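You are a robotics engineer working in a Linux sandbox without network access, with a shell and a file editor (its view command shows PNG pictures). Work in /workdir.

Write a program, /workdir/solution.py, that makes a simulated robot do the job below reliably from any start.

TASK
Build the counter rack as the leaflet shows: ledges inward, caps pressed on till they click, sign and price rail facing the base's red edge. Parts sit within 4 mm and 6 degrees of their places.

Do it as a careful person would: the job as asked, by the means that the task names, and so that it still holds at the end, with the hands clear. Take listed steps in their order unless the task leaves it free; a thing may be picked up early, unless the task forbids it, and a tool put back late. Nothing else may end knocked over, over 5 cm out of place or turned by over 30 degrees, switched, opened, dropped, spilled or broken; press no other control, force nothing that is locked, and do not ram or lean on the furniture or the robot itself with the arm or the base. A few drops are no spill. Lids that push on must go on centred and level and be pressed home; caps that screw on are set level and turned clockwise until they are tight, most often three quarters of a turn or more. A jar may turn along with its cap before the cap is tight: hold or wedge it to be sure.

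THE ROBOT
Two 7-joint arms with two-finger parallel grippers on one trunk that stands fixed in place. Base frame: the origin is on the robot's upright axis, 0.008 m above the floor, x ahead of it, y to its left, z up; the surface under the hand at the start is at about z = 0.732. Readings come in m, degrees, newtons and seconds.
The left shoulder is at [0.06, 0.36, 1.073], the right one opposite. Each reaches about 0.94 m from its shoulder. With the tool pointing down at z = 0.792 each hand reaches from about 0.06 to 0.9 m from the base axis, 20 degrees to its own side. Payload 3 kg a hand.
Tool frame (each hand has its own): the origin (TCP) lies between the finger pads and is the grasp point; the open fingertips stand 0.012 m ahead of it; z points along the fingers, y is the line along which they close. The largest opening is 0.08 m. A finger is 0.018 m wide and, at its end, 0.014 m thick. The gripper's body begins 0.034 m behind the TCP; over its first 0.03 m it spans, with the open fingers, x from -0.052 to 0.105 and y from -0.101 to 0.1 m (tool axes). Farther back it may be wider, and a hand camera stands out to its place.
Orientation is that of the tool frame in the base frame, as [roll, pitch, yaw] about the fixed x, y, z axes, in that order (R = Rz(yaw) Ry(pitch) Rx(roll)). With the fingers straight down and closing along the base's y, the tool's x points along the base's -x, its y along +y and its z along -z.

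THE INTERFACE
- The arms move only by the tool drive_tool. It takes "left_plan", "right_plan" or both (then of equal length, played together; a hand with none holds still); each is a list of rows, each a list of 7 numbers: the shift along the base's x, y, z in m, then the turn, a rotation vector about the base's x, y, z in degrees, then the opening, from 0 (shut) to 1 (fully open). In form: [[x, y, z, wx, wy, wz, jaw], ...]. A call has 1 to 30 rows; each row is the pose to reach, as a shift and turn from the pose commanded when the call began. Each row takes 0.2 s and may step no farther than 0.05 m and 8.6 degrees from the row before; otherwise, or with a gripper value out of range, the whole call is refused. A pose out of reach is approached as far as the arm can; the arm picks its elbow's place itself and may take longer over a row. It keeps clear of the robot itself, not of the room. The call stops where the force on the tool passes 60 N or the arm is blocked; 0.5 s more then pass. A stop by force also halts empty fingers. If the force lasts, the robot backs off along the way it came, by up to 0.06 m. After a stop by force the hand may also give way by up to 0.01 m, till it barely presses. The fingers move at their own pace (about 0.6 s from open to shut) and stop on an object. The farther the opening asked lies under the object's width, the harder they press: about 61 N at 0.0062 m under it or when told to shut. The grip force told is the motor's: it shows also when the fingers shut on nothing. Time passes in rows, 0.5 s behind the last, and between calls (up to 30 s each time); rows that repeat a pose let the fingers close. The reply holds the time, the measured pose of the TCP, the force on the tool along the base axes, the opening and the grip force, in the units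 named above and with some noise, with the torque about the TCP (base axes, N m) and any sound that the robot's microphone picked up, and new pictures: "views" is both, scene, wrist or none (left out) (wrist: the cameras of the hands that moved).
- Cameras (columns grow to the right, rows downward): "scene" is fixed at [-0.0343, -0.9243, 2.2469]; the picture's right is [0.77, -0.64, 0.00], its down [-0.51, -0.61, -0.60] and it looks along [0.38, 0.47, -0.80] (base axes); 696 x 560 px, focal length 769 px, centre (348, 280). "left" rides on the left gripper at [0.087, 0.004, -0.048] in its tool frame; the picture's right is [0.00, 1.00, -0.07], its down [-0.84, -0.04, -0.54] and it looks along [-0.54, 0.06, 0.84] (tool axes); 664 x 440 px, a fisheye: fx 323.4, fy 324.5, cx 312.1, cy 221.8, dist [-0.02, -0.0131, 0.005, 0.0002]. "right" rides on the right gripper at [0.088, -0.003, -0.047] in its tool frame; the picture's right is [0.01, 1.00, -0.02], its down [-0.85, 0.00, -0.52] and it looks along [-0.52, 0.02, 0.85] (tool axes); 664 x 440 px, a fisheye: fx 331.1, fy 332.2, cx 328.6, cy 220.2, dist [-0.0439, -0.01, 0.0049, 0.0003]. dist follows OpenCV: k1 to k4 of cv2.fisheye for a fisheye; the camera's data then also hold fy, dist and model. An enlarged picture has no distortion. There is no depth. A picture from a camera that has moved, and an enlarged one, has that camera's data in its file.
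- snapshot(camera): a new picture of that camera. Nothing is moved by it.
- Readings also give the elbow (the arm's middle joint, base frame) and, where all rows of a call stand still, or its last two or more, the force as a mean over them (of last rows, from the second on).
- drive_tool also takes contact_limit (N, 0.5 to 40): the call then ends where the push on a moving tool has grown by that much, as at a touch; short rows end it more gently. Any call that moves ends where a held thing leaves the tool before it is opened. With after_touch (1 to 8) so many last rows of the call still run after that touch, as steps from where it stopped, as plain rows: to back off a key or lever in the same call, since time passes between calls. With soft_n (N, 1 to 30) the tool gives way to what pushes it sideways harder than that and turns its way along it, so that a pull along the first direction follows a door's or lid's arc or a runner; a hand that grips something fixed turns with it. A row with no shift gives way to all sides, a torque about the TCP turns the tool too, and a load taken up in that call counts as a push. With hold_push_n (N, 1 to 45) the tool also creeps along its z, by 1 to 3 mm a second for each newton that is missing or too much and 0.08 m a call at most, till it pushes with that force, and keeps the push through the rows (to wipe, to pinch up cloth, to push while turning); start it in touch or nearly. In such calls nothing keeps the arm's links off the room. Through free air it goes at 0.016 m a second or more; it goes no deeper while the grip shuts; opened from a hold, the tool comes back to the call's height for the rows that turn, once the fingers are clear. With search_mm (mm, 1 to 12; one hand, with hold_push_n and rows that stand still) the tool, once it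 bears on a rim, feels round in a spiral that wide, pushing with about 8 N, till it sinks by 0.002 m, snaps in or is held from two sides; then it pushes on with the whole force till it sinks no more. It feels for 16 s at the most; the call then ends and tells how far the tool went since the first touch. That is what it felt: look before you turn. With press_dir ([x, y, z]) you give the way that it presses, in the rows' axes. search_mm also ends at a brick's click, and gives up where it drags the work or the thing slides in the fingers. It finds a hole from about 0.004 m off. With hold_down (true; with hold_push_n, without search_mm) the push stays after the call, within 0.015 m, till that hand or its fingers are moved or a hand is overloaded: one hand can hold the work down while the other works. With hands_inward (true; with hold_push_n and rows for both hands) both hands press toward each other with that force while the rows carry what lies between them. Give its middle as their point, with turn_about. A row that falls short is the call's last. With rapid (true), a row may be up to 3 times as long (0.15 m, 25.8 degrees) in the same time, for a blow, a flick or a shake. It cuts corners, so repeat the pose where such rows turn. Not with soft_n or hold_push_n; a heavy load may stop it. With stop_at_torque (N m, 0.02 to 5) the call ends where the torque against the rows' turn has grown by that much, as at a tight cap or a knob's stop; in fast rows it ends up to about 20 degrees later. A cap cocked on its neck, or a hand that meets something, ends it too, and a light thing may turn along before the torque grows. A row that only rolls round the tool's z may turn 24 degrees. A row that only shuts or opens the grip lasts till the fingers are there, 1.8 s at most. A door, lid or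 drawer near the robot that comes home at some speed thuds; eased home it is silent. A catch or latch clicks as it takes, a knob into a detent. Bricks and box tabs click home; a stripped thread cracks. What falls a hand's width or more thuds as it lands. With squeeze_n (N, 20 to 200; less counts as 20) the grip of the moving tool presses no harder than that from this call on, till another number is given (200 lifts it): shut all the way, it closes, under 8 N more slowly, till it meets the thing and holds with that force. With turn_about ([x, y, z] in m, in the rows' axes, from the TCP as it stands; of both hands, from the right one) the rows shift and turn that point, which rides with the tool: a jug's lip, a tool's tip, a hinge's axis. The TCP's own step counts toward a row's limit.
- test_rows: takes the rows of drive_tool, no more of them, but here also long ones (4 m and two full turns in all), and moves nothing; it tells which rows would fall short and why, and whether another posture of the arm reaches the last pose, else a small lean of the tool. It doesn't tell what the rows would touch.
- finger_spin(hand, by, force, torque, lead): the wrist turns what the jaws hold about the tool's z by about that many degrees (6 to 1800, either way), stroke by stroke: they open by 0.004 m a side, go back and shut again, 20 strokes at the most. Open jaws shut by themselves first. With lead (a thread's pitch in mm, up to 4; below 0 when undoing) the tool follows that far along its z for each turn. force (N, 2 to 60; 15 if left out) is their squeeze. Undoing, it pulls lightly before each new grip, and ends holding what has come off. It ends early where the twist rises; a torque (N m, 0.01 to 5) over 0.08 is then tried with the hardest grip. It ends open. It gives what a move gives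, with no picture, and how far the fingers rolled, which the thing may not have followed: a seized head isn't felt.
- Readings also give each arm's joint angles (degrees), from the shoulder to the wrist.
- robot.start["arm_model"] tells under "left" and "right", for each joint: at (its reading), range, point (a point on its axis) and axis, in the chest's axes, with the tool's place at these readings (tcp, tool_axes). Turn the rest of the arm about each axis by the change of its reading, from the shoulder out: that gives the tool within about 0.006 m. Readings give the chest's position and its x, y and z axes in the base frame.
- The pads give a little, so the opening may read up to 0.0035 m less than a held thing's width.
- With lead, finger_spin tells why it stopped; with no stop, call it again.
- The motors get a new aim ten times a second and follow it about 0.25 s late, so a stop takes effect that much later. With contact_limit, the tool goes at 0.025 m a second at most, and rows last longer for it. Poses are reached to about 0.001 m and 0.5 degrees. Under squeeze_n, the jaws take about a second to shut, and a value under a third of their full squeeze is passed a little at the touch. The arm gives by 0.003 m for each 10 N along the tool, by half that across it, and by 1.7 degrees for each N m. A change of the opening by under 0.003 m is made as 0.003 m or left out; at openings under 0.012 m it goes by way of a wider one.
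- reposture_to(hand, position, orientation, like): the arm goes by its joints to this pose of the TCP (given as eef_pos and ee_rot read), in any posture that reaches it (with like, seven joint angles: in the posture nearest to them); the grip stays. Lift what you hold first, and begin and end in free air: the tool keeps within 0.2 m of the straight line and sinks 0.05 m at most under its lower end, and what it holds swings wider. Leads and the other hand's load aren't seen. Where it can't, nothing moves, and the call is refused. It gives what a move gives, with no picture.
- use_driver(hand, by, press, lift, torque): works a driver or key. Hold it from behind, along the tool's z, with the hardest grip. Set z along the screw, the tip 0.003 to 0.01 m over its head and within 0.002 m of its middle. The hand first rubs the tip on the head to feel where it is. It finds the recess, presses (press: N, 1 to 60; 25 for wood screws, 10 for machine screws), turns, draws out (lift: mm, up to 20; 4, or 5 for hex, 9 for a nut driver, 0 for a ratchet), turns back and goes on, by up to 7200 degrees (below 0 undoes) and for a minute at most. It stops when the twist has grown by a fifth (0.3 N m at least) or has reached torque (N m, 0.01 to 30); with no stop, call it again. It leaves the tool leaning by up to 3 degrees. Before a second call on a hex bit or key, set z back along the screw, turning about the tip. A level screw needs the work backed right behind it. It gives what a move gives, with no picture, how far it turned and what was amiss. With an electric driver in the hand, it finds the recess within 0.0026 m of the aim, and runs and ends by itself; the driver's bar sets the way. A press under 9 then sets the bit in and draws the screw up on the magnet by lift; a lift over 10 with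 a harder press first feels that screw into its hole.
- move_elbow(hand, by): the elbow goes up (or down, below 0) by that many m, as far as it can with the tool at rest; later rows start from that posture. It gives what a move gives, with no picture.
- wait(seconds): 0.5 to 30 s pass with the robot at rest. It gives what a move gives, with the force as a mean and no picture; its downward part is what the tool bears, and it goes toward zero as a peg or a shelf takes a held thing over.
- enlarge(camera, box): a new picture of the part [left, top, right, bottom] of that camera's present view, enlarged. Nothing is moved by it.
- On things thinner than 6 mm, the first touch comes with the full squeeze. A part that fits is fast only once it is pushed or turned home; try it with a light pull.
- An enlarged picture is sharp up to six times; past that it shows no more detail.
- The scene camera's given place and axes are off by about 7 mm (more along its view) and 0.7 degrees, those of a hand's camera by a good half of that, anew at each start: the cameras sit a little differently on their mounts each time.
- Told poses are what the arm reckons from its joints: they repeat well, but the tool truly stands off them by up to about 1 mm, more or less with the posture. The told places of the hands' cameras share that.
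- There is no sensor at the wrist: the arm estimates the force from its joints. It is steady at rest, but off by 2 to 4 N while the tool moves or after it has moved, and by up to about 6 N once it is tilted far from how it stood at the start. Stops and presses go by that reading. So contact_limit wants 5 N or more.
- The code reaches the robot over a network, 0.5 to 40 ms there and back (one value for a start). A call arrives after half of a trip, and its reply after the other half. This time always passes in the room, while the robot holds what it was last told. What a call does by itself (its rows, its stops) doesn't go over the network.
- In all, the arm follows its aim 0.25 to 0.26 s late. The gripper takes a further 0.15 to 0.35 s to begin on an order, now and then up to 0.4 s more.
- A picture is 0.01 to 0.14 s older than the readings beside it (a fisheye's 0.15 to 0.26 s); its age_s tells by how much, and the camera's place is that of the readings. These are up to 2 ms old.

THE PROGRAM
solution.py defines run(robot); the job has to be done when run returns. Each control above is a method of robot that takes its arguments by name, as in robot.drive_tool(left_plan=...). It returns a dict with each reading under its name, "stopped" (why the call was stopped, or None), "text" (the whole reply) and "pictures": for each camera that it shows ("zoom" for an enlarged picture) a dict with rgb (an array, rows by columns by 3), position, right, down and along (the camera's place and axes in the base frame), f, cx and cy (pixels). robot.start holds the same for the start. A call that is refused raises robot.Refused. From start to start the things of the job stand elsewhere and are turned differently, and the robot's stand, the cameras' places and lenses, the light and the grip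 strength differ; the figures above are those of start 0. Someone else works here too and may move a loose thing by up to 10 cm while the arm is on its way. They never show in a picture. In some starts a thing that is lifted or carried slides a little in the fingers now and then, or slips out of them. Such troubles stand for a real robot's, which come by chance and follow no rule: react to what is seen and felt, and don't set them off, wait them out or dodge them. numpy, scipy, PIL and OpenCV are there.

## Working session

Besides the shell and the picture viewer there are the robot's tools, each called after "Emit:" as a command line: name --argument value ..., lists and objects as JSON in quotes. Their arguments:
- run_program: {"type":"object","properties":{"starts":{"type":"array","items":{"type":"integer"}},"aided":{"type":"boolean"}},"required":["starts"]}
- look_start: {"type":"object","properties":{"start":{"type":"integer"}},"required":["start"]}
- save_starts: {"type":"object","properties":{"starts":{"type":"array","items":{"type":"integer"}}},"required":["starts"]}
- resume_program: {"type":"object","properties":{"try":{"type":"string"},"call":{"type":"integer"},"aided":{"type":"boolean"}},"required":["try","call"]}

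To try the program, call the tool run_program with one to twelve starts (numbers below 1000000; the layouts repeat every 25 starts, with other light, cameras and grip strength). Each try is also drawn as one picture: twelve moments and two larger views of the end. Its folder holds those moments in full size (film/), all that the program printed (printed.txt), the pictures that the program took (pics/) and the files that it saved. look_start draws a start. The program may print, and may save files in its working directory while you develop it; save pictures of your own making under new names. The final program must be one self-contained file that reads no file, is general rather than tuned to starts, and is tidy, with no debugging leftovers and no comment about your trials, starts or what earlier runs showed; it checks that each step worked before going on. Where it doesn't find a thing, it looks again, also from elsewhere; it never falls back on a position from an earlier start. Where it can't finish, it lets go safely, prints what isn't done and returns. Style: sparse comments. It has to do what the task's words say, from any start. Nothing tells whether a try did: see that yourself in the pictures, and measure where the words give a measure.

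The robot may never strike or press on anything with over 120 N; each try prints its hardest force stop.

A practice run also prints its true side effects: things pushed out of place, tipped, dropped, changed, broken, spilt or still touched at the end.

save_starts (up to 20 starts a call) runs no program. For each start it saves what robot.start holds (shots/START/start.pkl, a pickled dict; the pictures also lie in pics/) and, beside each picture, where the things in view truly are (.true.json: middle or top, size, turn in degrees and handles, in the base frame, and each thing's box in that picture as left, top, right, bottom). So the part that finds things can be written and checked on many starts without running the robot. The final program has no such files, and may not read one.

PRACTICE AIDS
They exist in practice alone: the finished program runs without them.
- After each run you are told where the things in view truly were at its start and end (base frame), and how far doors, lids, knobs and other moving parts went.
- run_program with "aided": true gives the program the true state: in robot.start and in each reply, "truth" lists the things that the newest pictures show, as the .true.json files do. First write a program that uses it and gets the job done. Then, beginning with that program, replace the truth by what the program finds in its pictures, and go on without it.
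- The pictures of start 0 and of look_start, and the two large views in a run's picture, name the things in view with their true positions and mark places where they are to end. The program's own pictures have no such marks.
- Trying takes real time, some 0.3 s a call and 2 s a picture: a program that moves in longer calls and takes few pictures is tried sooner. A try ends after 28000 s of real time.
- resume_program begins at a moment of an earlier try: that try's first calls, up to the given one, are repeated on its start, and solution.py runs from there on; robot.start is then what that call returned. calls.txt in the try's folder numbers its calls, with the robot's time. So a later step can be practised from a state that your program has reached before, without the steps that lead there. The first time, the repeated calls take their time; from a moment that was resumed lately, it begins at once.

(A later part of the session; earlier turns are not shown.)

```bash
cd /workdir && cat src/b_fit.py src/c_fine.py
```

```text
# ---------------------------------------------------------------- shapes

def box(x, y, z, bevel=0.0):
    """Corners of a box; a single number is a half size about zero."""
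    spans = np.array([(-k, k) if np.isscalar(k) else k for k in (x, y, z)], float)
    signs = np.array(list(itertools.product((-1, 1), repeat=3)))
    corners = spans.mean(1) + signs * np.abs(spans[:, 1] - spans[:, 0]) / 2
    if not bevel:
        return corners
    return np.concatenate([corners - signs * bevel * (1 - axis) for axis in np.eye(3)])


def prism(outline, span, axis):
    """Corners of an outline drawn out along an axis."""
    return np.concatenate([np.insert(np.array(outline, float), axis, k, axis=1) for k in span])


def drum(radius, span, axis):
    return prism([radius * turn(EZ, angle)[:2, 0] for angle in range(15, 360, 30)], span, axis)


def skin(corners):
    """Points spread over a convex piece's surface."""
    spacing = np.clip(np.median(np.ptp(corners, axis=0)) / 12, 3.5 * MM, 10 * MM)
    points = []
    for triangle in corners[ConvexHull(corners).simplices]:
        n = int(min(np.linalg.norm(np.ptp(triangle, axis=0)) / spacing * 2, 150)) + 1
        i, j = np.triu_indices(n + 1)
        points.append(np.stack([i, j - i, n - j], axis=1) @ triangle / n)
    points = np.concatenate(points)
    middle, size = corners.mean(0), np.ptp(corners, axis=0)
    points = points[np.argsort(-(((points - middle) / size) ** 4).sum(1))]
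    return points[np.unique(np.floor((points - middle) / spacing), axis=0, return_index=True)[1]]


class Kind:
    """Convex pieces, given in mm. The first piece has the tint and is the one searched for."""

    def __init__(self, name, pieces, tint=None, turns=(0,), print_at=None):
        self.name, self.pieces, self.tint, self.print_at = name, [piece * MM for piece in pieces], tint, print_at
        self.symmetries = [turn(EZ, angle) for angle in turns]
        self.corners = np.concatenate(self.pieces)
        ends, sides, widths, planes, masses, offset = [], [], [], [], [], 0
        for piece in self.pieces:
            hull = ConvexHull(piece)
            planes.append(np.unique(hull.equations.round(7) + 0.0, axis=0))
            masses.append(hull.volume)
            for a, neighbours in enumerate(hull.neighbors):
                for k, b in enumerate(neighbours):
                    normals = hull.equations[[a, b], :3]
                    if a < b and normals[0] @ normals[1] < 0.999:
                        pair = np.delete(hull.simplices[a], k)
                        rest = piece - piece[pair[0]]
                        away = np.linalg.norm(np.cross(rest, unit(rest[pair[1]])), axis=1)
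                        widths.append([away[np.abs(rest @ n) < 1e-6].max() for n in normals])
                        ends.append(offset + pair)
                        sides.append(normals)
            offset += len(piece)
        self.planes = np.concatenate(planes).astype(np.float32)
        self.starts = np.cumsum([0] + [len(p) for p in planes[:-1]])
        self.low, self.high = self.corners.min(0), self.corners.max(0)
        self.centre = np.average([piece.mean(0) for piece in self.pieces], 0, masses)
        self.length = np.eye(3)[np.argmax(np.ptp(self.pieces[0], axis=0))]
        self.radius = np.linalg.norm(self.corners - self.centre, axis=1).max()
        self.skin = np.concatenate([skin(piece) for piece in self.pieces])
        middles, (a, b) = self.corners[np.array(ends)].mean(1), np.swapaxes(sides, 0, 1) * 0.1 * MM
        rooted = self.gaps(middles + a + b) < 0
        real = rooted | (np.minimum(self.gaps(middles + a - b), self.gaps(middles - a + b)) > 0)
        self.ends, self.sides, self.widths, self.rooted = (np.array(k)[real] for k in (ends, sides, widths, rooted))

    def gaps(self, points):
        """At least how far each point is outside the shape."""
        heights = self.planes[:, :3] @ np.float32(points).T + self.planes[:, 3:]
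        return np.min([part.max(0) for part in np.split(heights, self.starts[1:])], axis=0)

    def resting_poses(self):
        """The ways it can lie on a level top, its first piece centred on the origin and drawn out along x."""
        planes = np.unique(ConvexHull(self.corners).equations.round(6) + 0.0, axis=0)
        normals, depths = planes[:, :3], -planes[:, :3] @ self.centre - planes[:, 3]
        length, poses = self.length, []
        for k in np.argsort(normals[:, 2]):
            y = unit(np.cross(-normals[k], length if abs(normals[k] @ length) < 0.7 else np.roll(length, 1)))
            T = pose(np.array([np.cross(y, -normals[k]), y, -normals[k]]))
            tipped = normals[k] + 0.14 * np.vstack([T[:2, :3], -T[:2, :3]])
            if not poses or np.all(np.argmax(tipped @ normals.T / depths, axis=1) == k):
                main = apply(T, self.pieces[0])
                poses.append(shift(*-(main.min(0) + main.max(0))[:2] / 2, -apply(T, self.corners)[:, 2].min()) @ T)
        return poses

    def hides(self, eye, points, grow=0.0):
        """Which of the points the shape hides from the eye."""
        d = (points - eye).astype(np.float32)
        result = np.zeros(len(d), bool)
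        d[d == 0] = 1e-9
        a, b = (self.low - abs(grow) - eye) / d, (self.high + abs(grow) - eye) / d
        near = np.minimum(a, b).max(1) < np.maximum(a, b).min(1)
        if near.any():
            slope = d[near] @ self.planes[:, :3].T
            slope[slope == 0] = 1e-12
            t = np.float32(grow - self.planes[:, :3] @ eye - self.planes[:, 3]) / slope
            enter = np.maximum.reduceat(np.where(slope < 0, t, 0), self.starts, axis=1)
            leave = np.minimum.reduceat(np.where(slope > 0, t, np.inf), self.starts, axis=1)
            result[near] = (enter < np.minimum(leave, 1)).any(1)
        return result


def base_pieces():
    wall = np.array([(half, side * half, z) for side in (-1, 1)
                     for half, z in ((13.3, 12), (13.3, 42), (11.2, 42), (9.25, 39.5), (9.25, 12))])
    return [box((-96, -86.5), 140, (0, 14.3), 1.2), box(95, 140, (0, 12), 1.5),
            *(apply(upright(70 * i, 115 * j, 0, yaw), wall) for i, j in CORNERS for yaw in QUARTERS)]


def post_pieces():
    pockets = []
    for z in TIERS:
        pockets.append(box((8, 19), 5.3, (z - 3, z)))
        for side in (-1, 1):
            outline = ((5.3, 0), (5.3, 14.5), (4.7, 14.5), (2.8, 11), (2.8, 0))
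            pockets.append(prism([(side * y, z + up) for y, up in outline], (8, 19), 0))
    shaft = np.concatenate([box(9, 9, (0, 172.5)), box(7.7, 7.7, (1, 173.8))])
    return [shaft, *pockets, *(apply(turn(EZ, 90), piece) for piece in pockets)]


def beam_pieces(half):
    return [box(half, 2.5, (0, 24), 0.75), box(half - 16, (1.5, 13.5), (0, 2.8))]


def channel_pieces(half):
    return [box(half, 5.8, (13, 16)), box(half, (2.8, 5.8), (0, 13)), box(half, (-5.8, -2.8), (0, 13))]


def hand_pieces(camera):
    """The gripper without its fingers, in the tool's frame, with its camera on a rod."""
    cube = apply(pose(camera[:3, :3], camera[:3, 3] / MM), box(12, 13, (-27, -1)))
    rod = np.concatenate([box(2.2, 6, 2.2) + end for end in ((28, 0, -95), cube.mean(0))])
    return [np.concatenate([box(20, 101, (-35, -34)), box(29, 101, (-106, -95))]), box((-52, -20), 30, (-85, -45.5)),
            cube, rod, drum(47, (-300, -106), 2), box((0, 62), (-62, 0), (-150, -112), 8)]


CORNERS = ((-1, -1), (1, -1), (1, 1), (-1, 1))
QUARTERS = (0, 90, 180, 270)
TIERS = (48, 138)
BASE = Kind("base", base_pieces(), "red")
POST = Kind("post", post_pieces(), "pale")
LONG = Kind("long beam", beam_pieces(105), "blue")
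SHORT = Kind("short beam", beam_pieces(60), "orange")
BOARD = Kind("board", [prism([(i * x, j * y) for i, j in CORNERS for x, y in ((108.5, 54.5), (99.5, 63.5))], (0, 5), 2),
                       box(6, 40, (1, 35), 1)], "brown", (0, 180))
CAP = Kind("cap", [np.concatenate([box(11.6, 11.6, (0, 14.3)), box(9.9, 9.9, (1, 16))])], "black", QUARTERS)
RAIL = Kind("price rail", [box(80, (-5.8, -0.8), (16, 26)), *channel_pieces(80), box(78.5, (-6.2, -5.5), (4.2, 23.4))],
            "green", print_at=14)
SIGN = Kind("sign", [box(85, 2, (16, 66)), *channel_pieces(70)], "yellow", print_at=41)
LEAFLET = Kind("leaflet", [box((0, 6), 210, (0, 400))])
POST_STAND = Kind("post stand", [box(52, 52, (0, 12))])
POST_CUP = Kind("post stand", [box(14, 14, (-1, 22))])
SIGN_STAND = Kind("sign stand", [box(106, 26, (-18, -10)), box(89, 2.5, (-10, 13))])
# The arm's last links about their common joint, grown a little for the sway of the elbow.
WRIST = Kind("wrist", [np.concatenate([drum(60, (-66, 54), 1), box((0, 88), 48, (-85, 50))])])
FOREARM = Kind("forearm", [np.concatenate([drum(66, (-66, 136), 1), drum(68, (260, 380), 2), box(40, (0, 122), (0, 150))])])
FINGER = Kind("finger", [prism([(0, 12), (14, 12), (15, -2), (0, -2)], (-9, 9), 0),
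                         prism([(0, -2), (15, -2), (25, -20), (25, -36), (0, -36)], (-10.5, 10.5), 0)])


class Thing:
    def __init__(self, kind, at, scale=1.0):
        self.kind, self.pose, self.scale = kind, at, scale
        self.lost, self.taken_from = False, at

    def world(self, points):
        return apply(self.pose, np.asarray(points) * self.scale)

    def local(self, points):
        return apply(inv(self.pose), points) / self.scale

    def hides(self, eye, points, grow=0.0):
        return self.kind.hides(self.local(eye), self.local(points), grow)

    def moved(self, at):
        return Thing(self.kind, at, self.scale)

    def turned(self, axis, degrees):
        """The thing turned about one of its own axes through the middle of its first piece."""
        middle = pose(at=self.kind.pieces[0].mean(0) * self.scale)
        return self.moved(self.pose @ middle @ turn(axis, degrees) @ inv(middle))

    def frame(self, x=0.0, y=0.0, z=0.0, yaw=0.0):
        """A pose on the thing, given in the mm of its kind."""
        return self.pose @ upright(*np.array([x, y, z]) * MM * self.scale, yaw)

    @property
    def centre(self):
        return self.world(self.kind.centre)

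    @property
    def middle(self):
        return self.world(self.kind.pieces[0].mean(0))

    @property
    def radius(self):
        return self.kind.radius * np.max(self.scale)

    @property
    def corners(self):
        return self.world(self.kind.corners)


# ---------------------------------------------------------------- fitting shapes to pictures

def in_sight(view, points, others=(), grow=0.3 * MM):
    seen = view.inside(view.project(points), 6)
    seen[seen] = ~behind_hand(view, points[seen])
    rays = unit(points - view.eye)
    for other in [*others, *view.blockers]:
        toward = other.centre - view.eye
        close = seen & ((rays @ toward) ** 2 > toward @ toward - (other.radius + 2 * grow) ** 2)
        if close.any():
            seen[close] = ~other.hides(view.eye, points[close], grow)
    return seen


class Marks:
    """Points on those edges of a thing that a view should show."""

    def __init__(self, view, thing, others=(), spacing=7, narrowest=0):
        self.view, kind = view, thing.kind
        eye = thing.local(view.eye)
        a, b = kind.corners[kind.ends.T]
        facing = np.einsum("nkj,nj->nk", kind.sides, unit(eye - (a + b) / 2))
        reach = np.maximum(np.minimum(*(np.linalg.norm(k - eye, axis=1) for k in (a, b))), 0.05)
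        pixels = np.linalg.norm(np.cross(b - a, unit(eye - (a + b) / 2)), axis=1) / reach * view.f[0]
        crease = (kind.widths * facing).min(1) / reach * view.f[0] > narrowest
        count = np.where(crease | (facing.prod(1) < 0), np.round(pixels / spacing), 0).astype(int)
        edge = np.repeat(np.arange(len(a)), count)
        part = (np.arange(len(edge)) - np.repeat(np.cumsum(count) - count, count) + 0.5) / count[edge]
        local = a[edge] + (b - a)[edge] * part[:, None]
        points = thing.world(local)
        keep = in_sight(view, points, [other for other in others if other is not thing])
        keep[keep] = ~thing.hides(view.eye, points[keep], -0.05 * MM)
        self.edge, self.part, self.local, points = edge[keep], part[keep], local[keep], points[keep]
        self.uv = view.project(points)
        self.along = unit(view.project(thing.world(self.local + unit(b - a)[self.edge] * 1e-4)) - self.uv)
        self.across = self.along[:, ::-1] * (1, -1)
        self.depth = np.linalg.norm(points - view.eye, axis=1)
        self.step = ((facing.min(1) < 0) & ~kind.rooted)[self.edge]

    def search(self, reach):
        """Finds up to three likely places of each edge in the picture, with their worth."""
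        steps = np.arange(-2 * reach - 2, 2 * reach + 3) / 2
        line = self.uv[:, None] + self.across[:, None] * steps[:, None]
        colours = sum(sample(toned(self.view), line + k * self.along[:, None]) / 400 for k in (-2.1, -0.7, 0.7, 2.1))
        slope = np.linalg.norm(colours[:, 2:] - colours[:, :-2], axis=2)
        before, here, after = slope[:, :-2], slope[:, 1:-1], slope[:, 2:]
        worth = np.where((here > before) & (here >= after), np.maximum(here - 1.5, 0) / (here + 8), 0)
        worth[~self.step] *= 0.5
        fine = (after - before) / np.maximum(2 * (2 * here - before - after), 1e-6)
        offsets = (np.arange(here.shape[1]) + np.clip(fine, -1, 1)) / 2 - reach
        best = np.argsort(-worth * (1 - 0.3 * np.abs(offsets) / reach), axis=1)[:, :3]
        self.worth, self.offsets = (np.take_along_axis(k, best, axis=1) for k in (worth, offsets))
        return self

    def shifts(self, points):
        return ((self.view.project(points) - self.uv) * self.across).sum(1)


def toned(view):
    """The picture with even grain in darks and lights, in hundredths."""
    if "toned" not in view.cache:
        view.cache["toned"] = np.uint16(cv2.GaussianBlur(2200 * np.sqrt(view.rgb.astype(np.float32) + 10), (0, 0), 0.7))
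    return view.cache["toned"]


def settle(marks, shifts, x, spread, widths):
    """Robust Gauss-Newton steps toward the found edges; widths are in pixels, from coarse to fine."""
    worth, offsets = (np.concatenate([getattr(m, k) for m in marks]) for k in ("worth", "offsets"))
    start, base = x.copy(), shifts(x)
    slopes = np.stack([(shifts(x + 1e-5 * d) - base) / 1e-5 for d in np.eye(len(x))], axis=1)
    for width in widths:
        miss = offsets - (base + slopes @ (x - start))[:, None]
        pull = worth ** 2 * np.exp(-0.5 * (miss / width[:, None]) ** 2)
        weight = pull / (pull.sum(1, keepdims=True) + 0.004) * worth / (2.5 * width[:, None]) ** 2
        stiffness = slopes.T @ (slopes * weight.sum(1, keepdims=True)) + np.diag(spread ** -2.0)
        x = x + np.linalg.solve(stiffness, slopes.T @ (weight * miss).sum(1) - x / spread ** 2)
    return x


def fit(views, things, arrange, spread, others=(), slack=4 * MM):
    """Tunes the numbers that `arrange` turns into the things' poses, until their edges match the views."""
    spread = np.array(spread, float)
    x = np.zeros(len(spread))
    scene = list(dict.fromkeys([*things, *others]))
    for stage in [slack * 0.5 ** k for k in range(6) if slack * 0.5 ** k > 1.2 * MM] + [0.8 * MM, 0.4 * MM]:
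        arrange(x)
        pairs = [(t, Marks(v, t, scene, narrowest=4 * (stage < MM))) for v in views for t in things]
        pairs = [(t, m) for t, m in pairs if len(m.uv)]
        if not pairs:
            break
        sizes = [np.maximum(stage * m.view.f[0] / m.depth, 1.6) for _, m in pairs]
        marks = [m.search(int(min(np.median(size) + 2, 60))) for (_, m), size in zip(pairs, sizes)]

        def shifts(x):
            arrange(x)
            return np.concatenate([m.shifts(t.world(m.local)) for t, m in pairs])

        x = settle(marks, shifts, x, spread, [np.concatenate(sizes) * k for k in np.geomspace(0.7, 0.25, 8)])
    arrange(x)


def edges_found(views, things, others=(), within=0.5 * MM):
    """How much of the things' edges the views bear out, and how much they should."""
    total = count = 0
    for view, thing in itertools.product(views, things):
        m = Marks(view, thing, others)
        if m.step.any():
            size = np.maximum(within * view.f[0] / m.depth, 1.0)
            m.search(int(np.median(size) + 2))
            found = (np.minimum(m.worth / 0.25, 1) * np.exp(-0.5 * (m.offsets / size[:, None]) ** 4)).max(1)
            weight = m.step / np.bincount(m.edge)[m.edge] ** 0.6
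            total, count = total + found @ weight, count + weight.sum()
    return total, count


def support(views, things, others=()):
    """How well the views bear out the things' edges (0 to 1)."""
    total, count = edges_found(views, things, others)
    return total / (count + 0.5)


LEVEL = (10, 10, 0, 0, 0, 10)


def fit_together(views, things, freedom, others, slack, about):
    """Fits things as one body and returns its motion; freedom is the likely mm and degrees on the axes of `about`."""
    spread = np.array(freedom) * ([MM] * 3 + [np.radians(1)] * 3)
    free = np.flatnonzero(spread)
    poses = [thing.pose for thing in things]

    def arrange(x):
        motion = about @ twist(x @ np.eye(6)[free]) @ inv(about)
        for thing, T in zip(things, poses):
            thing.pose = motion @ T

    fit(views, things, arrange, spread[free], others, slack)
    return things[0].pose @ inv(poses[0])


def fit_pose(views, thing, freedom=LEVEL, others=(), slack=4 * MM, about=None):
    fit_together(views, [thing], freedom, others, slack, pose(at=thing.centre) if about is None else about)


# ---------------------------------------------------------------- calibration

def wooden(view, image):
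    """Where a laid-out picture has the colour of the bench."""
    wood = wood_colour(log_colour(view.rgb[::6, ::6]))
    colour = log_colour(cv2.GaussianBlur(image, (0, 0), 1.5))
    return np.all(np.abs(colour - wood) < (0.18, 0.18 + 0.3 * abs(wood[1]), 0.8), axis=-1)


def grain(chart, view, z, things):
    """The bench's grain at even contrast, and where it shows."""
    image, valid = chart.draw(view, z)
    valid = np.uint8(valid & wooden(view, image))
    for thing in things:
        rays = thing.corners - view.eye
        shadow = view.eye + rays * (z - view.eye[2]) / np.minimum(rays[:, 2:], -0.02)
        cv2.fillConvexPoly(valid, cv2.convexHull(np.int32(chart.pixel(shadow))), 0)
    valid = np.float32(cv2.erode(valid, np.ones((11, 11), np.uint8)))

    def blur(a, sigma):
        return cv2.GaussianBlur(a * valid, (0, 0), sigma) / (cv2.GaussianBlur(valid, (0, 0), sigma) + 1e-4)

    grey = np.log(np.float32(image) @ np.float32([0.3, 0.5, 0.2]) + 10)
    fine = blur(grey, 1.0) - blur(grey, 4)
    return np.int8(np.clip(25 * valid * fine / np.sqrt(blur(fine ** 2, 7) + 1e-5), -127, 127).round()), valid > 0


def match_grain(chart, a, b, reach, half=20):
    """Patches of one laid-out picture found in another: both places and a weight matrix."""
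    image_a, image_b = np.float32(a[0]), np.float32(b[0])
    both = cv2.blur(np.float32(a[1] & b[1]), (2 * half + 1,) * 2)
    r = half + reach
    found = []
    for v, u in itertools.product(*(range(r, n - r, 3 * half // 2) for n in chart.shape)):
        if both[v, u] < 0.7:
            continue
        patch = image_a[v - half:v + half + 1, u - half:u + half + 1]
        score = cv2.matchTemplate(image_b[v - r:v + r + 1, u - r:u + r + 1], patch, cv2.TM_CCOEFF_NORMED)
        _, best, _, (i, j) = cv2.minMaxLoc(score)
        if best < 0.65 or not (0 < i < 2 * reach and 0 < j < 2 * reach):
            continue
        s = score[j - 1:j + 2, i - 1:i + 2].astype(float)
        cross = (s[2, 2] + s[0, 0] - s[0, 2] - s[2, 0]) / 4
        curve = -np.array([[s[1, 0] + s[1, 2] - 2 * best, cross], [cross, s[0, 1] + s[2, 1] - 2 * best]])
        values, axes = np.linalg.eigh(curve)
        if values[0] < 0.002:
            continue
        fine = np.linalg.solve(curve, [(s[1, 2] - s[1, 0]) / 2, (s[2, 1] - s[0, 1]) / 2])
        weight = (axes * np.minimum(values / 0.15, 1) ** 0.6).T[:, ::-1]
        found.append((chart.place([(u, v), fine + (u + i - reach, v + j - reach)]), weight))
    return found


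class Calibration:
    """Camera mounts, joint offsets and bench height that make the bench's grain agree between views."""

    PRIOR = np.tile([4 * MM] * 3 + [np.radians(0.4)] * 3 + [np.radians(0.035)] * 7, len(HANDS))

    def __init__(self, level):
        self.values = np.append(0 * self.PRIOR, level)

    @property
    def level(self):
        return self.values[-1]

    def errors(self, hand):
        own = self.values[:-1].reshape(len(HANDS), -1)[HANDS.index(hand)]
        return twist(own[:6]), own[6:]

    def improve(self, views, chart, reach, spread, things=()):
        laid = [grain(chart, view, self.level, things) for view in views]
        found = [(pair, *match) for pair in itertools.combinations(range(len(views)), 2)
                 for match in match_grain(chart, laid[pair[0]], laid[pair[1]], reach)]
        if len(found) < 10 * len(views):
            raise Trouble("the bench shows too little grain to check the cameras by")
        seen_by, places, weights = (np.array(k) for k in zip(*found))
        cameras = np.array([view.pose for view in views])[seen_by]
        rays = np.insert(places, 2, self.level, 2) - cameras[..., :3, 3]
        rays = np.einsum("nkji,nkj->nki", cameras[..., :3, :3], rays)
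        known = len(self.values)
        prior = np.concatenate([self.PRIOR, [1], np.tile([0.15 * MM] * 3 + [4e-4] * 3, len(views))])
        x = np.append(self.values, np.zeros(6 * len(views)))
        for width in spread * np.array([20, 10, 6, 3, 2, 1.5, 1, 1, 1]):
            twists = np.zeros((len(views), len(x), 6))
            for k, view in enumerate(views):
                axes, row = view.pose[:3, :3].T, 13 * HANDS.index(view.hand)
                own = np.block([[axes, 0 * axes], [np.cross(view.eye, axes), axes]])
                twists[k, row:row + 13] = np.vstack([own, view.screws])
                twists[k, known + 6 * k:known + 6 * k + 6] = own
            twists[:, known - 1, 2] = -1
            cameras = np.array([view.pose for view in views])[seen_by]
            d, eyes = np.einsum("nkij,nkj->nki", cameras[..., :3, :3], rays), cameras[..., :3, 3]
            spots = eyes + d * (self.level - eyes[..., 2:]) / d[..., 2:]
            miss = np.einsum("nij,nj->ni", weights, spots[:, 0, :2] - spots[:, 1, :2])
            slopes = np.zeros((len(miss), 2, len(views), 6))
            for k, sign in enumerate((1, -1)):
                along = np.concatenate([weights, -weights @ (d[:, k, :2] / d[:, k, 2:])[..., None]], axis=2)
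                slopes[np.arange(len(miss)), :, seen_by[:, k]] = sign * np.dstack(
                    [along, np.cross(spots[:, k, None], along)])
            trust = np.repeat(1 / (width + (miss ** 2).sum(1) / (4 * width)), 2)
            slopes = trust[:, None] * slopes.reshape(len(trust), -1) @ np.concatenate(twists, axis=1).T
            x -= np.linalg.solve(slopes.T @ slopes + np.diag(prior ** -2),
                                 slopes.T @ (trust * miss.ravel()) + x / prior ** 2)
            self.values = x[:known]
            for view, own in zip(views, x[known:].reshape(-1, 6)):
                mount, offsets = self.errors(view.hand)
                view.correct(mount @ twist(own), offsets)
```

```bash
cd /workdir && cat src/d_arm.py src/e_plan.py
```

```text
# ---------------------------------------------------------------- arms

DOWN = pose(np.diag([-1.0, 1.0, -1.0]))
Posture = namedtuple("Posture", "elbow wrist spare_reach roll bend spin forearm")


def tool_pose(at, yaw=0.0, pitch=0.0, roll=0.0):
    """Fingers down and the camera toward the robot at zero; pitch lifts the camera's side."""
    return upright(*at, yaw) @ DOWN @ turn(EY, pitch) @ turn(EX, roll)


def lean_and_yaw(T):
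    axis = np.cross(-EZ, T[:3, 2])
    lean = unit(axis) * np.arctan2(np.linalg.norm(axis), -T[2, 2])
    return lean, yaw_of(twist([0, 0, 0, *-lean]) @ T @ DOWN)


def fingers(tool, width):
    return [Thing(FINGER, tool @ turn(EZ, side) @ shift(y=width / 2)) for side in (0, 180)]


def drive_arms(robot, plans, **options):
    """Plays each arm's poses as rows; returns why the arms stopped short, or None."""
    for row in range(0, max(map(len, plans.values())), 30):
        parts = {arm: poses[row:row + 30] for arm, poses in plans.items()}
        reply = robot.drive_tool(**{f"{arm.hand}_plan": arm.rows(part) for arm, part in parts.items()}, **options)
        stopped = reply["stopped"] or ("out of reach" if "out of reach" in reply["text"] else None)
        for arm, part in parts.items():
            arm.read(reply)
            arm.aim = arm.pose if stopped else part[-1]
            arm.check_hold()
        if stopped:
            return stopped
    return None


class Arm:
    def __init__(self, robot, hand):
        self.robot, self.hand = robot, hand
        start = robot.start
        model = start["arm_model"][hand]
        chest = pose(np.transpose(start["chest axes"]), start["chest position"])
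        self.points, self.axes = apply(chest, model["point"]), np.array(model["axis"]) @ chest[:3, :3].T
        self.rest, self.spin_range = np.array(model["at"]), model["range"][6]
        self.offsets, self.misses, self.balks = np.zeros(7), [], 0
        self.held, self.grip, self.heard, self.lookout = None, np.eye(4), "", None
        self.read(start)
        self.aim, self.jaw = self.pose, self.width
        self.shoulder, elbow, wrist = self.points[[0, 3, 5]]
        self.upper, self.fore = np.linalg.norm(elbow - self.shoulder), np.linalg.norm(wrist - elbow)
        self.droop = np.arccos(abs(unit(wrist - elbow) @ self.axes[4]))
        wrist = apply(inv(self.pose), wrist)
        self.crank, self.neck = np.hypot(*wrist[:2]), -wrist[2]
        self.sense = np.sign(self.axes[6] @ self.pose[:3, 2])
        self.side = np.sign(self.shoulder[1])
        self.lens = View(start["pictures"][hand])
        self.bracket = inv(self.pose) @ self.lens.told
        self.tune(np.eye(4), np.zeros(7))

    def tune(self, mount, offsets):
        self.mount, self.offsets = mount, offsets
        self.body = Kind("hand", hand_pieces(self.camera))

    def read(self, reply):
        def own(name):
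            return np.array(reply[f"{self.hand}_{name}"], float)

        told = pose(Rotation.from_euler("xyz", own("ee_rot"), degrees=True).as_matrix(), own("eef_pos"))
        self.force, self.width = own("contact_force"), float(own("gripper_width"))
        T, self.screws = np.eye(4), np.zeros((7, 6))
        for k, angle in enumerate(own("joint angles") - self.rest):
            axis = T[:3, :3] @ self.axes[k]
            self.screws[k] = *np.cross(apply(T, self.points[k]), axis), *axis
            T = T @ pose(at=self.points[k]) @ turn(self.axes[k], angle) @ pose(at=-self.points[k])
        self.told, self.reply = told, reply
        self.heard += reply["text"]
        if self.held:
            self.held.pose = self.pose @ self.grip

    def check_hold(self):
        if self.held and self.width < MM:
            thing, self.held = self.held, None
            thing.lost = True
            raise Trouble(f"a {thing.kind.name} slipped out of the fingers")

    @property
    def pose(self):
        return twist(self.offsets @ self.screws) @ self.told

    @property
    def camera(self):
        return self.bracket @ self.mount

    def posture(self, poses):
        """How the arm stands for each pose, with the elbow up."""
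        poses = np.reshape(poses, (-1, 4, 4))
        z = poses[:, :3, 2]
        flange = poses[:, :3, 3] - self.neck * z
        forearm, bend = unit(unit(flange - self.shoulder) - 0.5 * EZ), 180
        for _ in range(4):
            back = -unit(forearm - (forearm * z).sum(1, keepdims=True) * z)
            wrist = flange + self.crank * back
            span = np.linalg.norm(wrist - self.shoulder, axis=1, keepdims=True)
            out = (wrist - self.shoulder) / span
            up = unit(EZ - out[:, 2:] * out)
            rise = np.arccos(np.clip((self.fore ** 2 + span ** 2 - self.upper ** 2) / (2 * self.fore * span), -1, 1))
            elbow = wrist - self.fore * (np.cos(rise) * out - np.sin(rise) * up)
            forearm = np.cos(rise + self.droop) * out - np.sin(rise + self.droop) * up
            bend = np.minimum(bend, np.degrees(np.arctan2(-(forearm * back).sum(1), (forearm * z).sum(1))))
        x = poses[:, :3, 0]
        spin = self.sense * np.degrees(np.arctan2((np.cross(back, x) * z).sum(1), (back * x).sum(1)))
        roll = np.degrees(np.arccos(np.clip((np.cross(z, back) * np.cross(up, out)).sum(1), -1, 1)))
        middle, spare = np.mean(self.spin_range), self.upper + self.fore - span[:, 0]
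        return Posture(elbow, wrist, spare, roll, bend, middle + wrap(spin - middle), forearm)

    def strain(self, poses):
        """0 for a comfortable pose, 1 at the limit of what the arm can do."""
        _, _, spare, roll, bend, spin, _ = self.posture(poses)
        room = np.minimum(spin - self.spin_range[0], self.spin_range[1] - spin)
        return np.max([0 * spare, (0.04 - spare) / 0.034, (spare - 0.38) / 0.06, (roll - 100) / 35,
                       (28 - bend) / 22, (bend - 120) / 35, (28 - room) / 20], axis=0)

    def between(self, A, B, step, angle, eased=False):
        """Poses from A (left out) to B, turning the way round that the last joint allows."""
        (lean_a, yaw_a), (lean_b, yaw_b) = lean_and_yaw(A), lean_and_yaw(B)
        spun = -self.sense * np.diff(self.posture([A, B]).spin)[0]
        yaw = spun + wrap(yaw_b - yaw_a - spun)
        turned = abs(yaw) + np.degrees(np.linalg.norm(lean_b - lean_a))
        n = max(1, int(np.ceil(max(apart(A, B)[0] / step, turned / angle))))
        far = apart(A, B)[0] > 5 * MM or turned > 2
        paces = [0.3, 0.7] + [1] * (n - 2) + [0.6, 0.25] if eased and far else [1] * n
        return [twist([*(A[:3, 3] + k * (B - A)[:3, 3]), *(lean_a + k * (lean_b - lean_a))])
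                @ turn(EZ, yaw_a + k * yaw) @ DOWN for k in np.cumsum(paces) / sum(paces)]

    def hand_parts(self, tool, width):
        return [Thing(self.body, tool), *fingers(tool, width)]

    def limbs(self, tool):
        _, (wrist,), *_, (forearm,) = self.posture(tool)
        hinge = unit(np.cross(tool[:3, 2], wrist - tool[:3, 3]))
        return [Thing(kind, pose(np.column_stack([np.cross(hinge, z), hinge, z]), wrist))
                for kind, z in ((WRIST, tool[:3, 2]), (FOREARM, -forearm))]

    @property
    def parts(self):
        return self.hand_parts(self.pose, self.width) + self.limbs(self.pose)

    def rows(self, poses):
        return np.array([[*(T - self.aim)[:3, 3], *np.degrees(rotvec(T[:3, :3] @ self.aim[:3, :3].T)),
                          np.clip(self.jaw / 0.08, 0, 1)] for T in poses]).tolist()

    def drive(self, poses, **options):
        return drive_arms(self.robot, {self: poses}, **options)

    def go(self, *goals, step=0.035):
        legs = [(A, B) for A, B in zip((self.aim, *goals), goals) if not np.allclose(A, B)]
        stopped = self.drive([T for A, B in legs for T in self.between(A, B, step, 7.5, eased=True)])
        if stopped and np.any(np.greater(apart(self.pose, goals[-1]), (2 * MM, 1))):
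            raise Trouble(f"the {self.hand} arm stopped on its way ({stopped})")

    def swing(self, goal):
        """Goes a long way in stages, and brings the elbow back up where it has sagged."""
        for stage in self.between(self.aim, goal, 0.25, 130):
            self.go(stage)
            if np.linalg.norm(self.posture(self.pose).elbow - self.reply[f"{self.hand}_elbow"]) > 0.035:
                self.read(self.robot.move_elbow(hand=self.hand, by=0.3))
                self.check_hold()

    def reaches(self, goal, step=4 * MM):
        """Feels its way to the goal; False if a touch ends the move short of it."""
        touched = self.drive(self.between(self.aim, goal, step, 2), contact_limit=8)
        return not touched or apart(self.pose, goal)[0] < 2.5 * MM

    def trim(self, within=0.6 * MM):
        """Takes out what the tool, or the far corners of what it holds, stand off their aim."""
        goal = self.aim
        points = self.held.moved(self.grip).corners if self.held else box(0.03, 0.03, 0.0)
        for _ in range(3):
            miss = (np.abs(apply(goal, points) - apply(self.pose, points)) * (1, 1, 0.4)).max()
            if miss < within:
                break
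            gain = 1.0 if miss > 1.5 * MM else 0.55
            turned = rotvec(goal[:3, :3] @ self.pose[:3, :3].T)
            step = twist(gain * np.append((goal - self.pose)[:3, 3], turned))
            if self.drive([pose(step[:3, :3] @ self.aim[:3, :3], self.aim[:3, 3] + step[:3, 3])]):
                return
        self.aim = goal

    def set_jaw(self, width, **options):
        self.jaw = width
        return self.drive([self.aim], **options)

    def open_wide(self):
        if not self.held and self.jaw < 0.08:
            self.set_jaw(0.08)

    @contextlib.contextmanager
    def attempt(self, tool):
        """Remembers the pose if what is tried there fails, so that the next plan differs."""
        try:
            yield
        except Trouble:
            self.misses.append(tool)
            self.balks += 1
            raise

    def take_hold(self, thing, grasp):
        off = inv(self.pose) @ thing.pose @ grasp.tool
        self.held, self.balks = thing, 0
        self.grip = twist(np.append(off[:3, 3], rotvec(off[:3, :3])) * (1, 0, 1, 0, 1, 0)) @ grasp.grip

    def let_go(self):
        self.held = None
        self.set_jaw(opening(max(self.width, 5 * MM)))

    @property
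    def hold(self):
        return Grasp(inv(self.grip), self.grip, self.width, 0)

    @property
    def heard_click(self):
        return bool(re.search("heard:.*(snap|click)", self.heard))

    def stands_at(self, T):
        return T is not None and np.all(np.less(apart(self.aim, T), (0.01, 3)))

    def rest_for(self, seconds=0.5):
        self.read(self.robot.wait(seconds=seconds))
        self.check_hold()

    def viewpoint(self, target, distance, yaw=0.0, pitch=0.0, roll=0.0):
        """Tool pose from which the camera looks at the target."""
        T = tool_pose((0, 0, 0), yaw, pitch, roll)
        return pose(at=target - apply(T @ self.camera, distance * EZ)) @ T

    def look(self, points=None, size=380, margin=15):
        """An enlarged picture round the points, or of the middle of the camera's view."""
        lens = self.lens
        lens.told = self.pose @ self.bracket
        lens.correct(self.mount)
        low, high = lens.c - size / 2, lens.c + size / 2
        if points is not None:
            uv = np.clip(lens.project(points), lens.c - 235, lens.c + 235)
            low, high = uv.min(0) - margin, uv.max(0) + margin
            grow = np.maximum(110 - (high - low), 0) / 2
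            low, high = low - grow, high + grow
        low, high = np.clip(low, 0, lens.size - 40), np.clip(high, 40, lens.size)
        reply = self.robot.enlarge(camera=self.hand, box=[int(k) for k in (*low, *high)])
        self.heard += reply["text"]
        view = View(reply["pictures"]["zoom"], self.hand, self.pose, self.width, self.screws)
        view.correct(self.mount, self.offsets)
        return view


# ---------------------------------------------------------------- planning

AMPLE = 25 * MM
MISSED = 3


class Bench:
    """The top's height, and its sides as rows of outward normal and distance."""

    def __init__(self, level, sides):
        self.level, self.sides = level, np.array(sides)

    def margin(self, points):
        """How far inside the top's edges the points are."""
        return (self.sides[:, 2] - points[..., :2] @ self.sides[:, :2].T).min(-1)


class Room:
    """What a hand and its load have to keep clear of."""

    def __init__(self, things, bench=None):
        cloud = np.concatenate([[-EZ], *(thing.world(thing.kind.skin) for thing in things)])
        self.cloud, self.bench = np.ascontiguousarray(cloud[np.argsort(cloud[:, 2])].T), bench

    def near(self, corners, margin=AMPLE):
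        low, high = corners.min(0) - margin, corners.max(0) + margin
        x, y, _ = above = self.cloud[:, np.searchsorted(self.cloud[2], low[2]):]
        return above[:, (x > low[0]) & (x < high[0]) & (y > low[1]) & (y < high[1])].T

    def gap(self, thing):
        corners = thing.corners
        points = self.near(corners)
        nearest = thing.kind.gaps(thing.local(points)).min() if len(points) else AMPLE
        return min(nearest, corners[:, 2].min() - self.bench.level if self.bench else AMPLE, AMPLE)

    def finger_gap(self, tool, width):
        return min(map(self.gap, fingers(tool, width)))

    def hand_gap(self, arm, tool):
        return min(map(self.gap, [Thing(arm.body, tool), *arm.limbs(tool)]))

    def arm_gap(self, arm, tool):
        """The least gap of the arm and its load; the bench's edge counts as a wall for the load's middle."""
        gap = min(self.hand_gap(arm, tool), self.finger_gap(tool, max(arm.jaw, arm.width)))
        if arm.held:
            load = arm.held.moved(tool @ arm.grip)
            gap = min(gap, self.gap(load), max(self.bench.margin(load.centre), 0) + 7 * MM)
        return gap

    def route(self, arm, start, goal):
        """Corner poses of a short, clear way to the goal, or None."""
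        ends = [(T, self.arm_gap(arm, T) - 1.5 * MM) for T in (start, goal)]
        limit = max(1.0, *arm.strain([start, goal]) + 0.02)
        nodes = [start, goal]
        for T, up in itertools.product((start, goal), (0, 0.04, 0.08, 0.12, 0.17, 0.23, 0.3)):
            inward = unit((arm.shoulder - T[:3, 3]) * (1, 1, 0))
            if not up or T[2, 3] + up < self.bench.level + 0.46:
                nodes += [pose(turn(np.cross(EZ, inward), lean)[:3, :3] @ T[:3, :3], T[:3, 3] + up * EZ + back * inward)
                          for back, lean in ((0, 0), (0.05, 0), (0.14, 0), (0, 25))[not up:]]
        nodes = np.array(nodes)
        marks = np.hstack([nodes[:, :3, 3], 0.2 * nodes[:, :3, 2]])

        @functools.cache
        def clear(i, j, margin):
            poses = arm.between(nodes[i], nodes[j], 0.015, 5)
            return arm.strain(poses).max() <= limit and all(
                self.arm_gap(arm, T) >= min(margin, *(gap + 10 * margin * apart(T, end)[0] for end, gap in ends))
                for T in poses[::3] + poses[1::3] + poses[2::3])

        for margin in (20 * MM, 6 * MM, min(6 * MM, *(gap for _, gap in ends))):
            free = [k < 2 or clear(k, k, margin) for k in range(len(nodes))]
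            lengths = np.where(np.outer(free, free), np.linalg.norm(marks[:, None] - marks, axis=2) + 0.02, 0)
            while (before := dijkstra(lengths, indices=0, return_predecessors=True)[1])[1] >= 0:
                legs = [(before[1], 1)]
                while legs[0][0]:
                    legs.insert(0, (before[legs[0][0]], legs[0][0]))
                blocked = next((leg for leg in legs if not clear(*leg, margin)), None)
                if not blocked:
                    return [nodes[j] for _, j in legs]
                lengths[blocked] = 0
        return None


# tool: where the tool goes, in the thing's frame. grip: the thing in the tool's frame once the pads have squared it.
Grasp = namedtuple("Grasp", "tool grip width cost")


@functools.cache
def grasps_for(kind, scale):
    grasps = []

    def add(x, y, z, yaws, width, pitches, cost=0.0, roll=0):
        for yaw, pitch in itertools.product(yaws, pitches):
            at = np.array([x, y, z]) * MM * scale
            tool, squared = (tool_pose(at, yaw, pitch, k) @ shift(z=-7 * MM) for k in (roll, 0))
            beyond_view = apply(inv(squared), kind.corners * scale)[:, 0].max() > 0.082
            grasps.append(Grasp(tool, inv(squared), width * MM * scale,
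                                cost + abs(x + y) / 80 + (abs(pitch) + 3 * abs(roll)) / 40 + 1.5 * beyond_view))

    if kind in (LONG, SHORT):
        spots = range(-96, 97, 12) if kind is LONG else (0, *(side * x for x in range(16, 50, 3) for side in (-1, 1)))
        for x, (z, cost) in itertools.product(spots, ((14, 0), (19, 0.4), (22, 1), (24, 2))):
            add(x, 0, z, (0, 180), 5, range(-30, 31, 10 if kind is LONG else 5), cost)
        for x, roll in itertools.product(np.linspace(-0.8, 0.8, 9) * kind.high[0] / MM, (-24, -16, -8, 8, 16, 24)):
            add(x, 0, 21, (0, 180), 5, range(-30, 31, 10), 2, roll)
    elif kind is POST:
        for z, cost in ((160, 0), (163, 0.3)):
            add(0, 0, z, QUARTERS, 18, range(-45, 46, 5), cost)
        for z in (25, 85):
            add(0, 0, z, QUARTERS, 18, (-120, -90, 90, 120), 8)
    elif kind is BOARD:
        for y in (-20, 0, 20):
            add(0, y, 22, (90, 270), 12, range(-30, 31, 10))
    elif kind is CAP:
        for z, cost in ((8.5, 0), (11, 0.3)):
            add(0, 0, z, QUARTERS, 23.2, range(-50, 51, 5), cost)
    elif kind is BASE:
        for i, j in CORNERS:
            add(70 * i, 115 * j, 27, [-90 * j], 26.6, range(-20, 11, 10))
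    else:
        middle, size = (k(kind.pieces[0], axis=0) / MM for k in (np.mean, np.ptp))
        top = middle[2] + size[2] / 2
        for x, roll in itertools.product(range(-70, 71, 14), range(-24, 25, 4)):
            for depth, cost in ((3, 0), (0.5, 1.5)) if roll or kind is RAIL else [(10, 0)]:
                add(x, middle[1], top - depth, (0, 180), size[1], range(-30, 31, 10), cost, roll)
    return grasps


def square_grasps(kind, scale):
    return [grasp for grasp in grasps_for(kind, scale) if np.allclose(grasp.tool, inv(grasp.grip))]


def lying_grasps(thing):
    """Grasps from above, across a thing that lies in any way."""
    spans, axes, grasps = np.ptp(thing.kind.pieces[0], axis=0), thing.pose[:3, :3].T, []
    for axis in axes[(spans > 0.6 * spans.max()) & (np.abs(axes[:, 2]) < 0.9)]:
        level = unit(np.cross(EZ, axis))
        own = max([*axes, *-axes], key=lambda other: other @ level)
        for across in [level] if own @ level > 0.995 else [level, own]:
            frame = inv(thing.pose) @ pose(np.column_stack([axis, across, np.cross(axis, across)]), thing.centre)
            pieces = [apply(inv(frame), piece * thing.scale) for piece in thing.kind.pieces]
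            for x, lift in itertools.product(np.arange(-8, 9) * 12 * MM, (1.1 * MM, 6.2 * MM, 9 * MM)):
                near = [piece for piece in pieces if piece[:, 0].min() - 0.014 < x < piece[:, 0].max() + 0.014]
                if abs(x) > spans.max() * thing.scale / 2 - 5 * MM:
                    continue
                tips = np.concatenate(near)[:, 2].min() + lift
                _, y, z = np.concatenate([piece for piece in near if piece[:, 2].max() > tips - MM] or near).T
                bite, width = min(z[y < y.min() + MM].max(), z[y > y.max() - MM].max()) - tips, np.ptp(y)
                for yaw, pitch in itertools.product((0, 180), range(-45, 46, 15)):
                    cos, sin = np.abs(turn(EZ, pitch)[:2, 0])
                    at = x, y.min() + width / 2, tips + (5 * cos + 9 * sin) * MM
                    tool = frame @ tool_pose(at, yaw, pitch) @ shift(z=-7 * MM)
                    cost = abs(x) / 0.08 + 2 * sin + (own @ across < 0.98) + crowding(bite - 2 * MM * sin, 1.5 * MM, 9 * MM)
                    if cost < np.inf and width < 0.074:
                        grasps.append(Grasp(tool, inv(tool), width, cost))
    return grasps


def all_grasps(thing):
    return grasps_for(thing.kind, thing.scale) + (lying_grasps(thing) if tilt_of(thing.pose) > 8 else [])


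def skewed_grasps(thing):
    """Grasps that meet the thing's faces at an angle, for where the hand has no room for a square one."""
    skews = [(turn(thing.pose[2, :3], skew)[:3, :3], abs(skew)) for skew in (-45, -30, -15, 15, 30, 45)]
    return [Grasp(tool := pose(R @ grasp.tool[:3, :3], grasp.tool[:3, 3]), inv(tool),
                  grasp.width + 0.35 * MM * skew, grasp.cost + skew / 30)
            for grasp in all_grasps(thing) for R, skew in skews]


def from_above(grasp):
    """Whether a hand with this grasp can stand the thing upright."""
    return grasp.grip[2, 2] < -0.6 and abs(grasp.grip[1, 2]) < 0.4


def undercuts(kind, grasp):
    """Whether a finger lies under a part of the upright thing, so that the hand can't leave it upward."""
    return abs(grasp.grip[1, 2]) > 0.5 or kind is POST and grasp.tool[2, 3] < (TIERS[1] + 3) * MM


def hover(thing, grasp, by):
    """The tool's pose so far above a grasp, in line with the faces that it grips."""
    across = thing.pose[:3, :3] @ grasp.grip[1, :3]
    return pose(at=by * unit(EZ - across[2] * across)) @ thing.pose @ grasp.tool


def opening(width, wide=False):
    return min(width + (13 if wide else 8) * MM, 0.08)


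def crowding(gap, least, enough):
    """What a gap costs: nothing if it is enough, and no end under the least."""
    return np.inf if gap < least else 3 * max(0, (enough - gap) / (enough - least)) ** 2


def filled_in(way, step=12 * MM):
    """Poses all along a way that doesn't turn."""
    return np.concatenate([np.linspace(A, B, int(apart(A, B)[0] / step) + 2) for A, B in zip(way, way[1:])])


def carrying(grasps, way):
    """For each grasp, the tool's poses that bring the thing along a way."""
    return np.array(way)[None] @ inv([grasp.grip for grasp in grasps])[:, None]


class Station:
    """The tool's way to a place for each grasp, and what each grasp costs there."""

    def __init__(self, room, arm, grasps, tools, leeway=0.0):
        self.room, self.arm, self.grasps, self.tools, self.leeway = room, arm, grasps, np.array(tools), leeway
        strain = arm.strain(self.tools).reshape(len(grasps), -1).max(1)
        self.effort = np.where(strain < 0.95 + 30 * leeway, 2 * strain ** 3, np.inf)
        for miss in arm.misses:
            self.shun(miss, MISSED)
        self.crowding = functools.cache(self.crowding)

    def shun(self, tool, cost):
        """Adds a cost to the grasps that end near this pose."""
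        self.effort[np.all(np.abs(self.tools[:, -1] - tool) < (0.2, 0.2, 0.2, 0.015), axis=(1, 2))] += cost

    def crowding(self, k):
        hand, tips = self.room.hand_gap(self.arm, self.tools[k, -1]), AMPLE
        for tool in filled_in(self.tools[k, ::-1]):
            hand = min(hand, self.room.gap(Thing(self.arm.body, tool)))
            tips = min(tips, self.room.finger_gap(tool, opening(self.grasps[k].width)))
            cost = crowding(hand + self.leeway, 1.5 * MM, 8 * MM) + crowding(tips + self.leeway, 0.8 * MM, 3 * MM)
            if cost == np.inf:
                break
        return cost


class Meeting:
    """Where one hand can pass its load to the other, and what each of the taker's grasps costs there."""

    ATTITUDES = Rotation.random(1200, random_state=1).as_matrix()

    def __init__(self, spots, giver, hold, taker, grasps):
        self.giver, self.hold, self.taker, self.grasps = giver, hold, taker, grasps
        self.effort, self.hand = np.zeros(len(grasps)), Room(giver.hand_parts(inv(hold.grip), opening(hold.width)))
        places = np.array([pose(R) for R in self.ATTITUDES])
        places = np.concatenate([pose(at=spot) @ places for spot, _ in spots])
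        cost = np.repeat([cost for _, cost in spots], len(self.ATTITUDES)) + self.unease(giver, places @ inv(hold.grip))
        self.places, self.cost = places[cost < np.inf], cost[cost < np.inf]
        self.crowding = functools.cache(self.crowding)

    @staticmethod
    def unease(arm, tools):
        strain, (_, sideways, upward) = arm.strain(tools), tools[:, :3, 2].T
        return np.where((strain < 0.5) & (upward < 0.15), strain + (1 + upward) ** 2 + 0.5 * (1 + arm.side * sideways), np.inf)

    def ranked(self, grasp):
        cost = self.cost + self.unease(self.taker, self.places @ inv(grasp.grip))
        return [(cost[n], self.places[n]) for n in np.argsort(cost)[:150] if cost[n] < np.inf]

    def crowding(self, k):
        grasp = self.grasps[k]
        taken = Room(self.taker.hand_parts(inv(grasp.grip), grasp.width))
        gaps = []
        for (room, arm, hold), back in itertools.product(((self.hand, self.taker, grasp), (taken, self.giver, self.hold)),
                                                         (0, 0.015, 0.03, 0.05)):
            gaps.append([room.gap(part) for part in arm.hand_parts(inv(hold.grip) @ shift(z=-back), opening(hold.width))])
            hand, *tips = np.min(gaps, axis=0)
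            cost = crowding(hand, 12 * MM, AMPLE) + crowding(min(tips), 1.5 * MM, 20 * MM)
            if cost == np.inf:
                return cost
        return cost + min([cost for cost, _ in self.ranked(grasp)], default=np.inf)


def best_grasp(*stations):
    """Cost and the grasp that serves all the stations best; None if no grasp does."""
    grasps = stations[0].grasps
    floor = sum(station.effort for station in stations) + [grasp.cost for grasp in grasps]
    best = np.inf, None
    for k in np.argsort(floor):
        cost = floor[k]
        if cost >= best[0]:
            break
        for station in stations:
            cost += station.crowding(k) if cost < best[0] else 0
        if cost < best[0]:
            best = cost, grasps[k]
    return best
```

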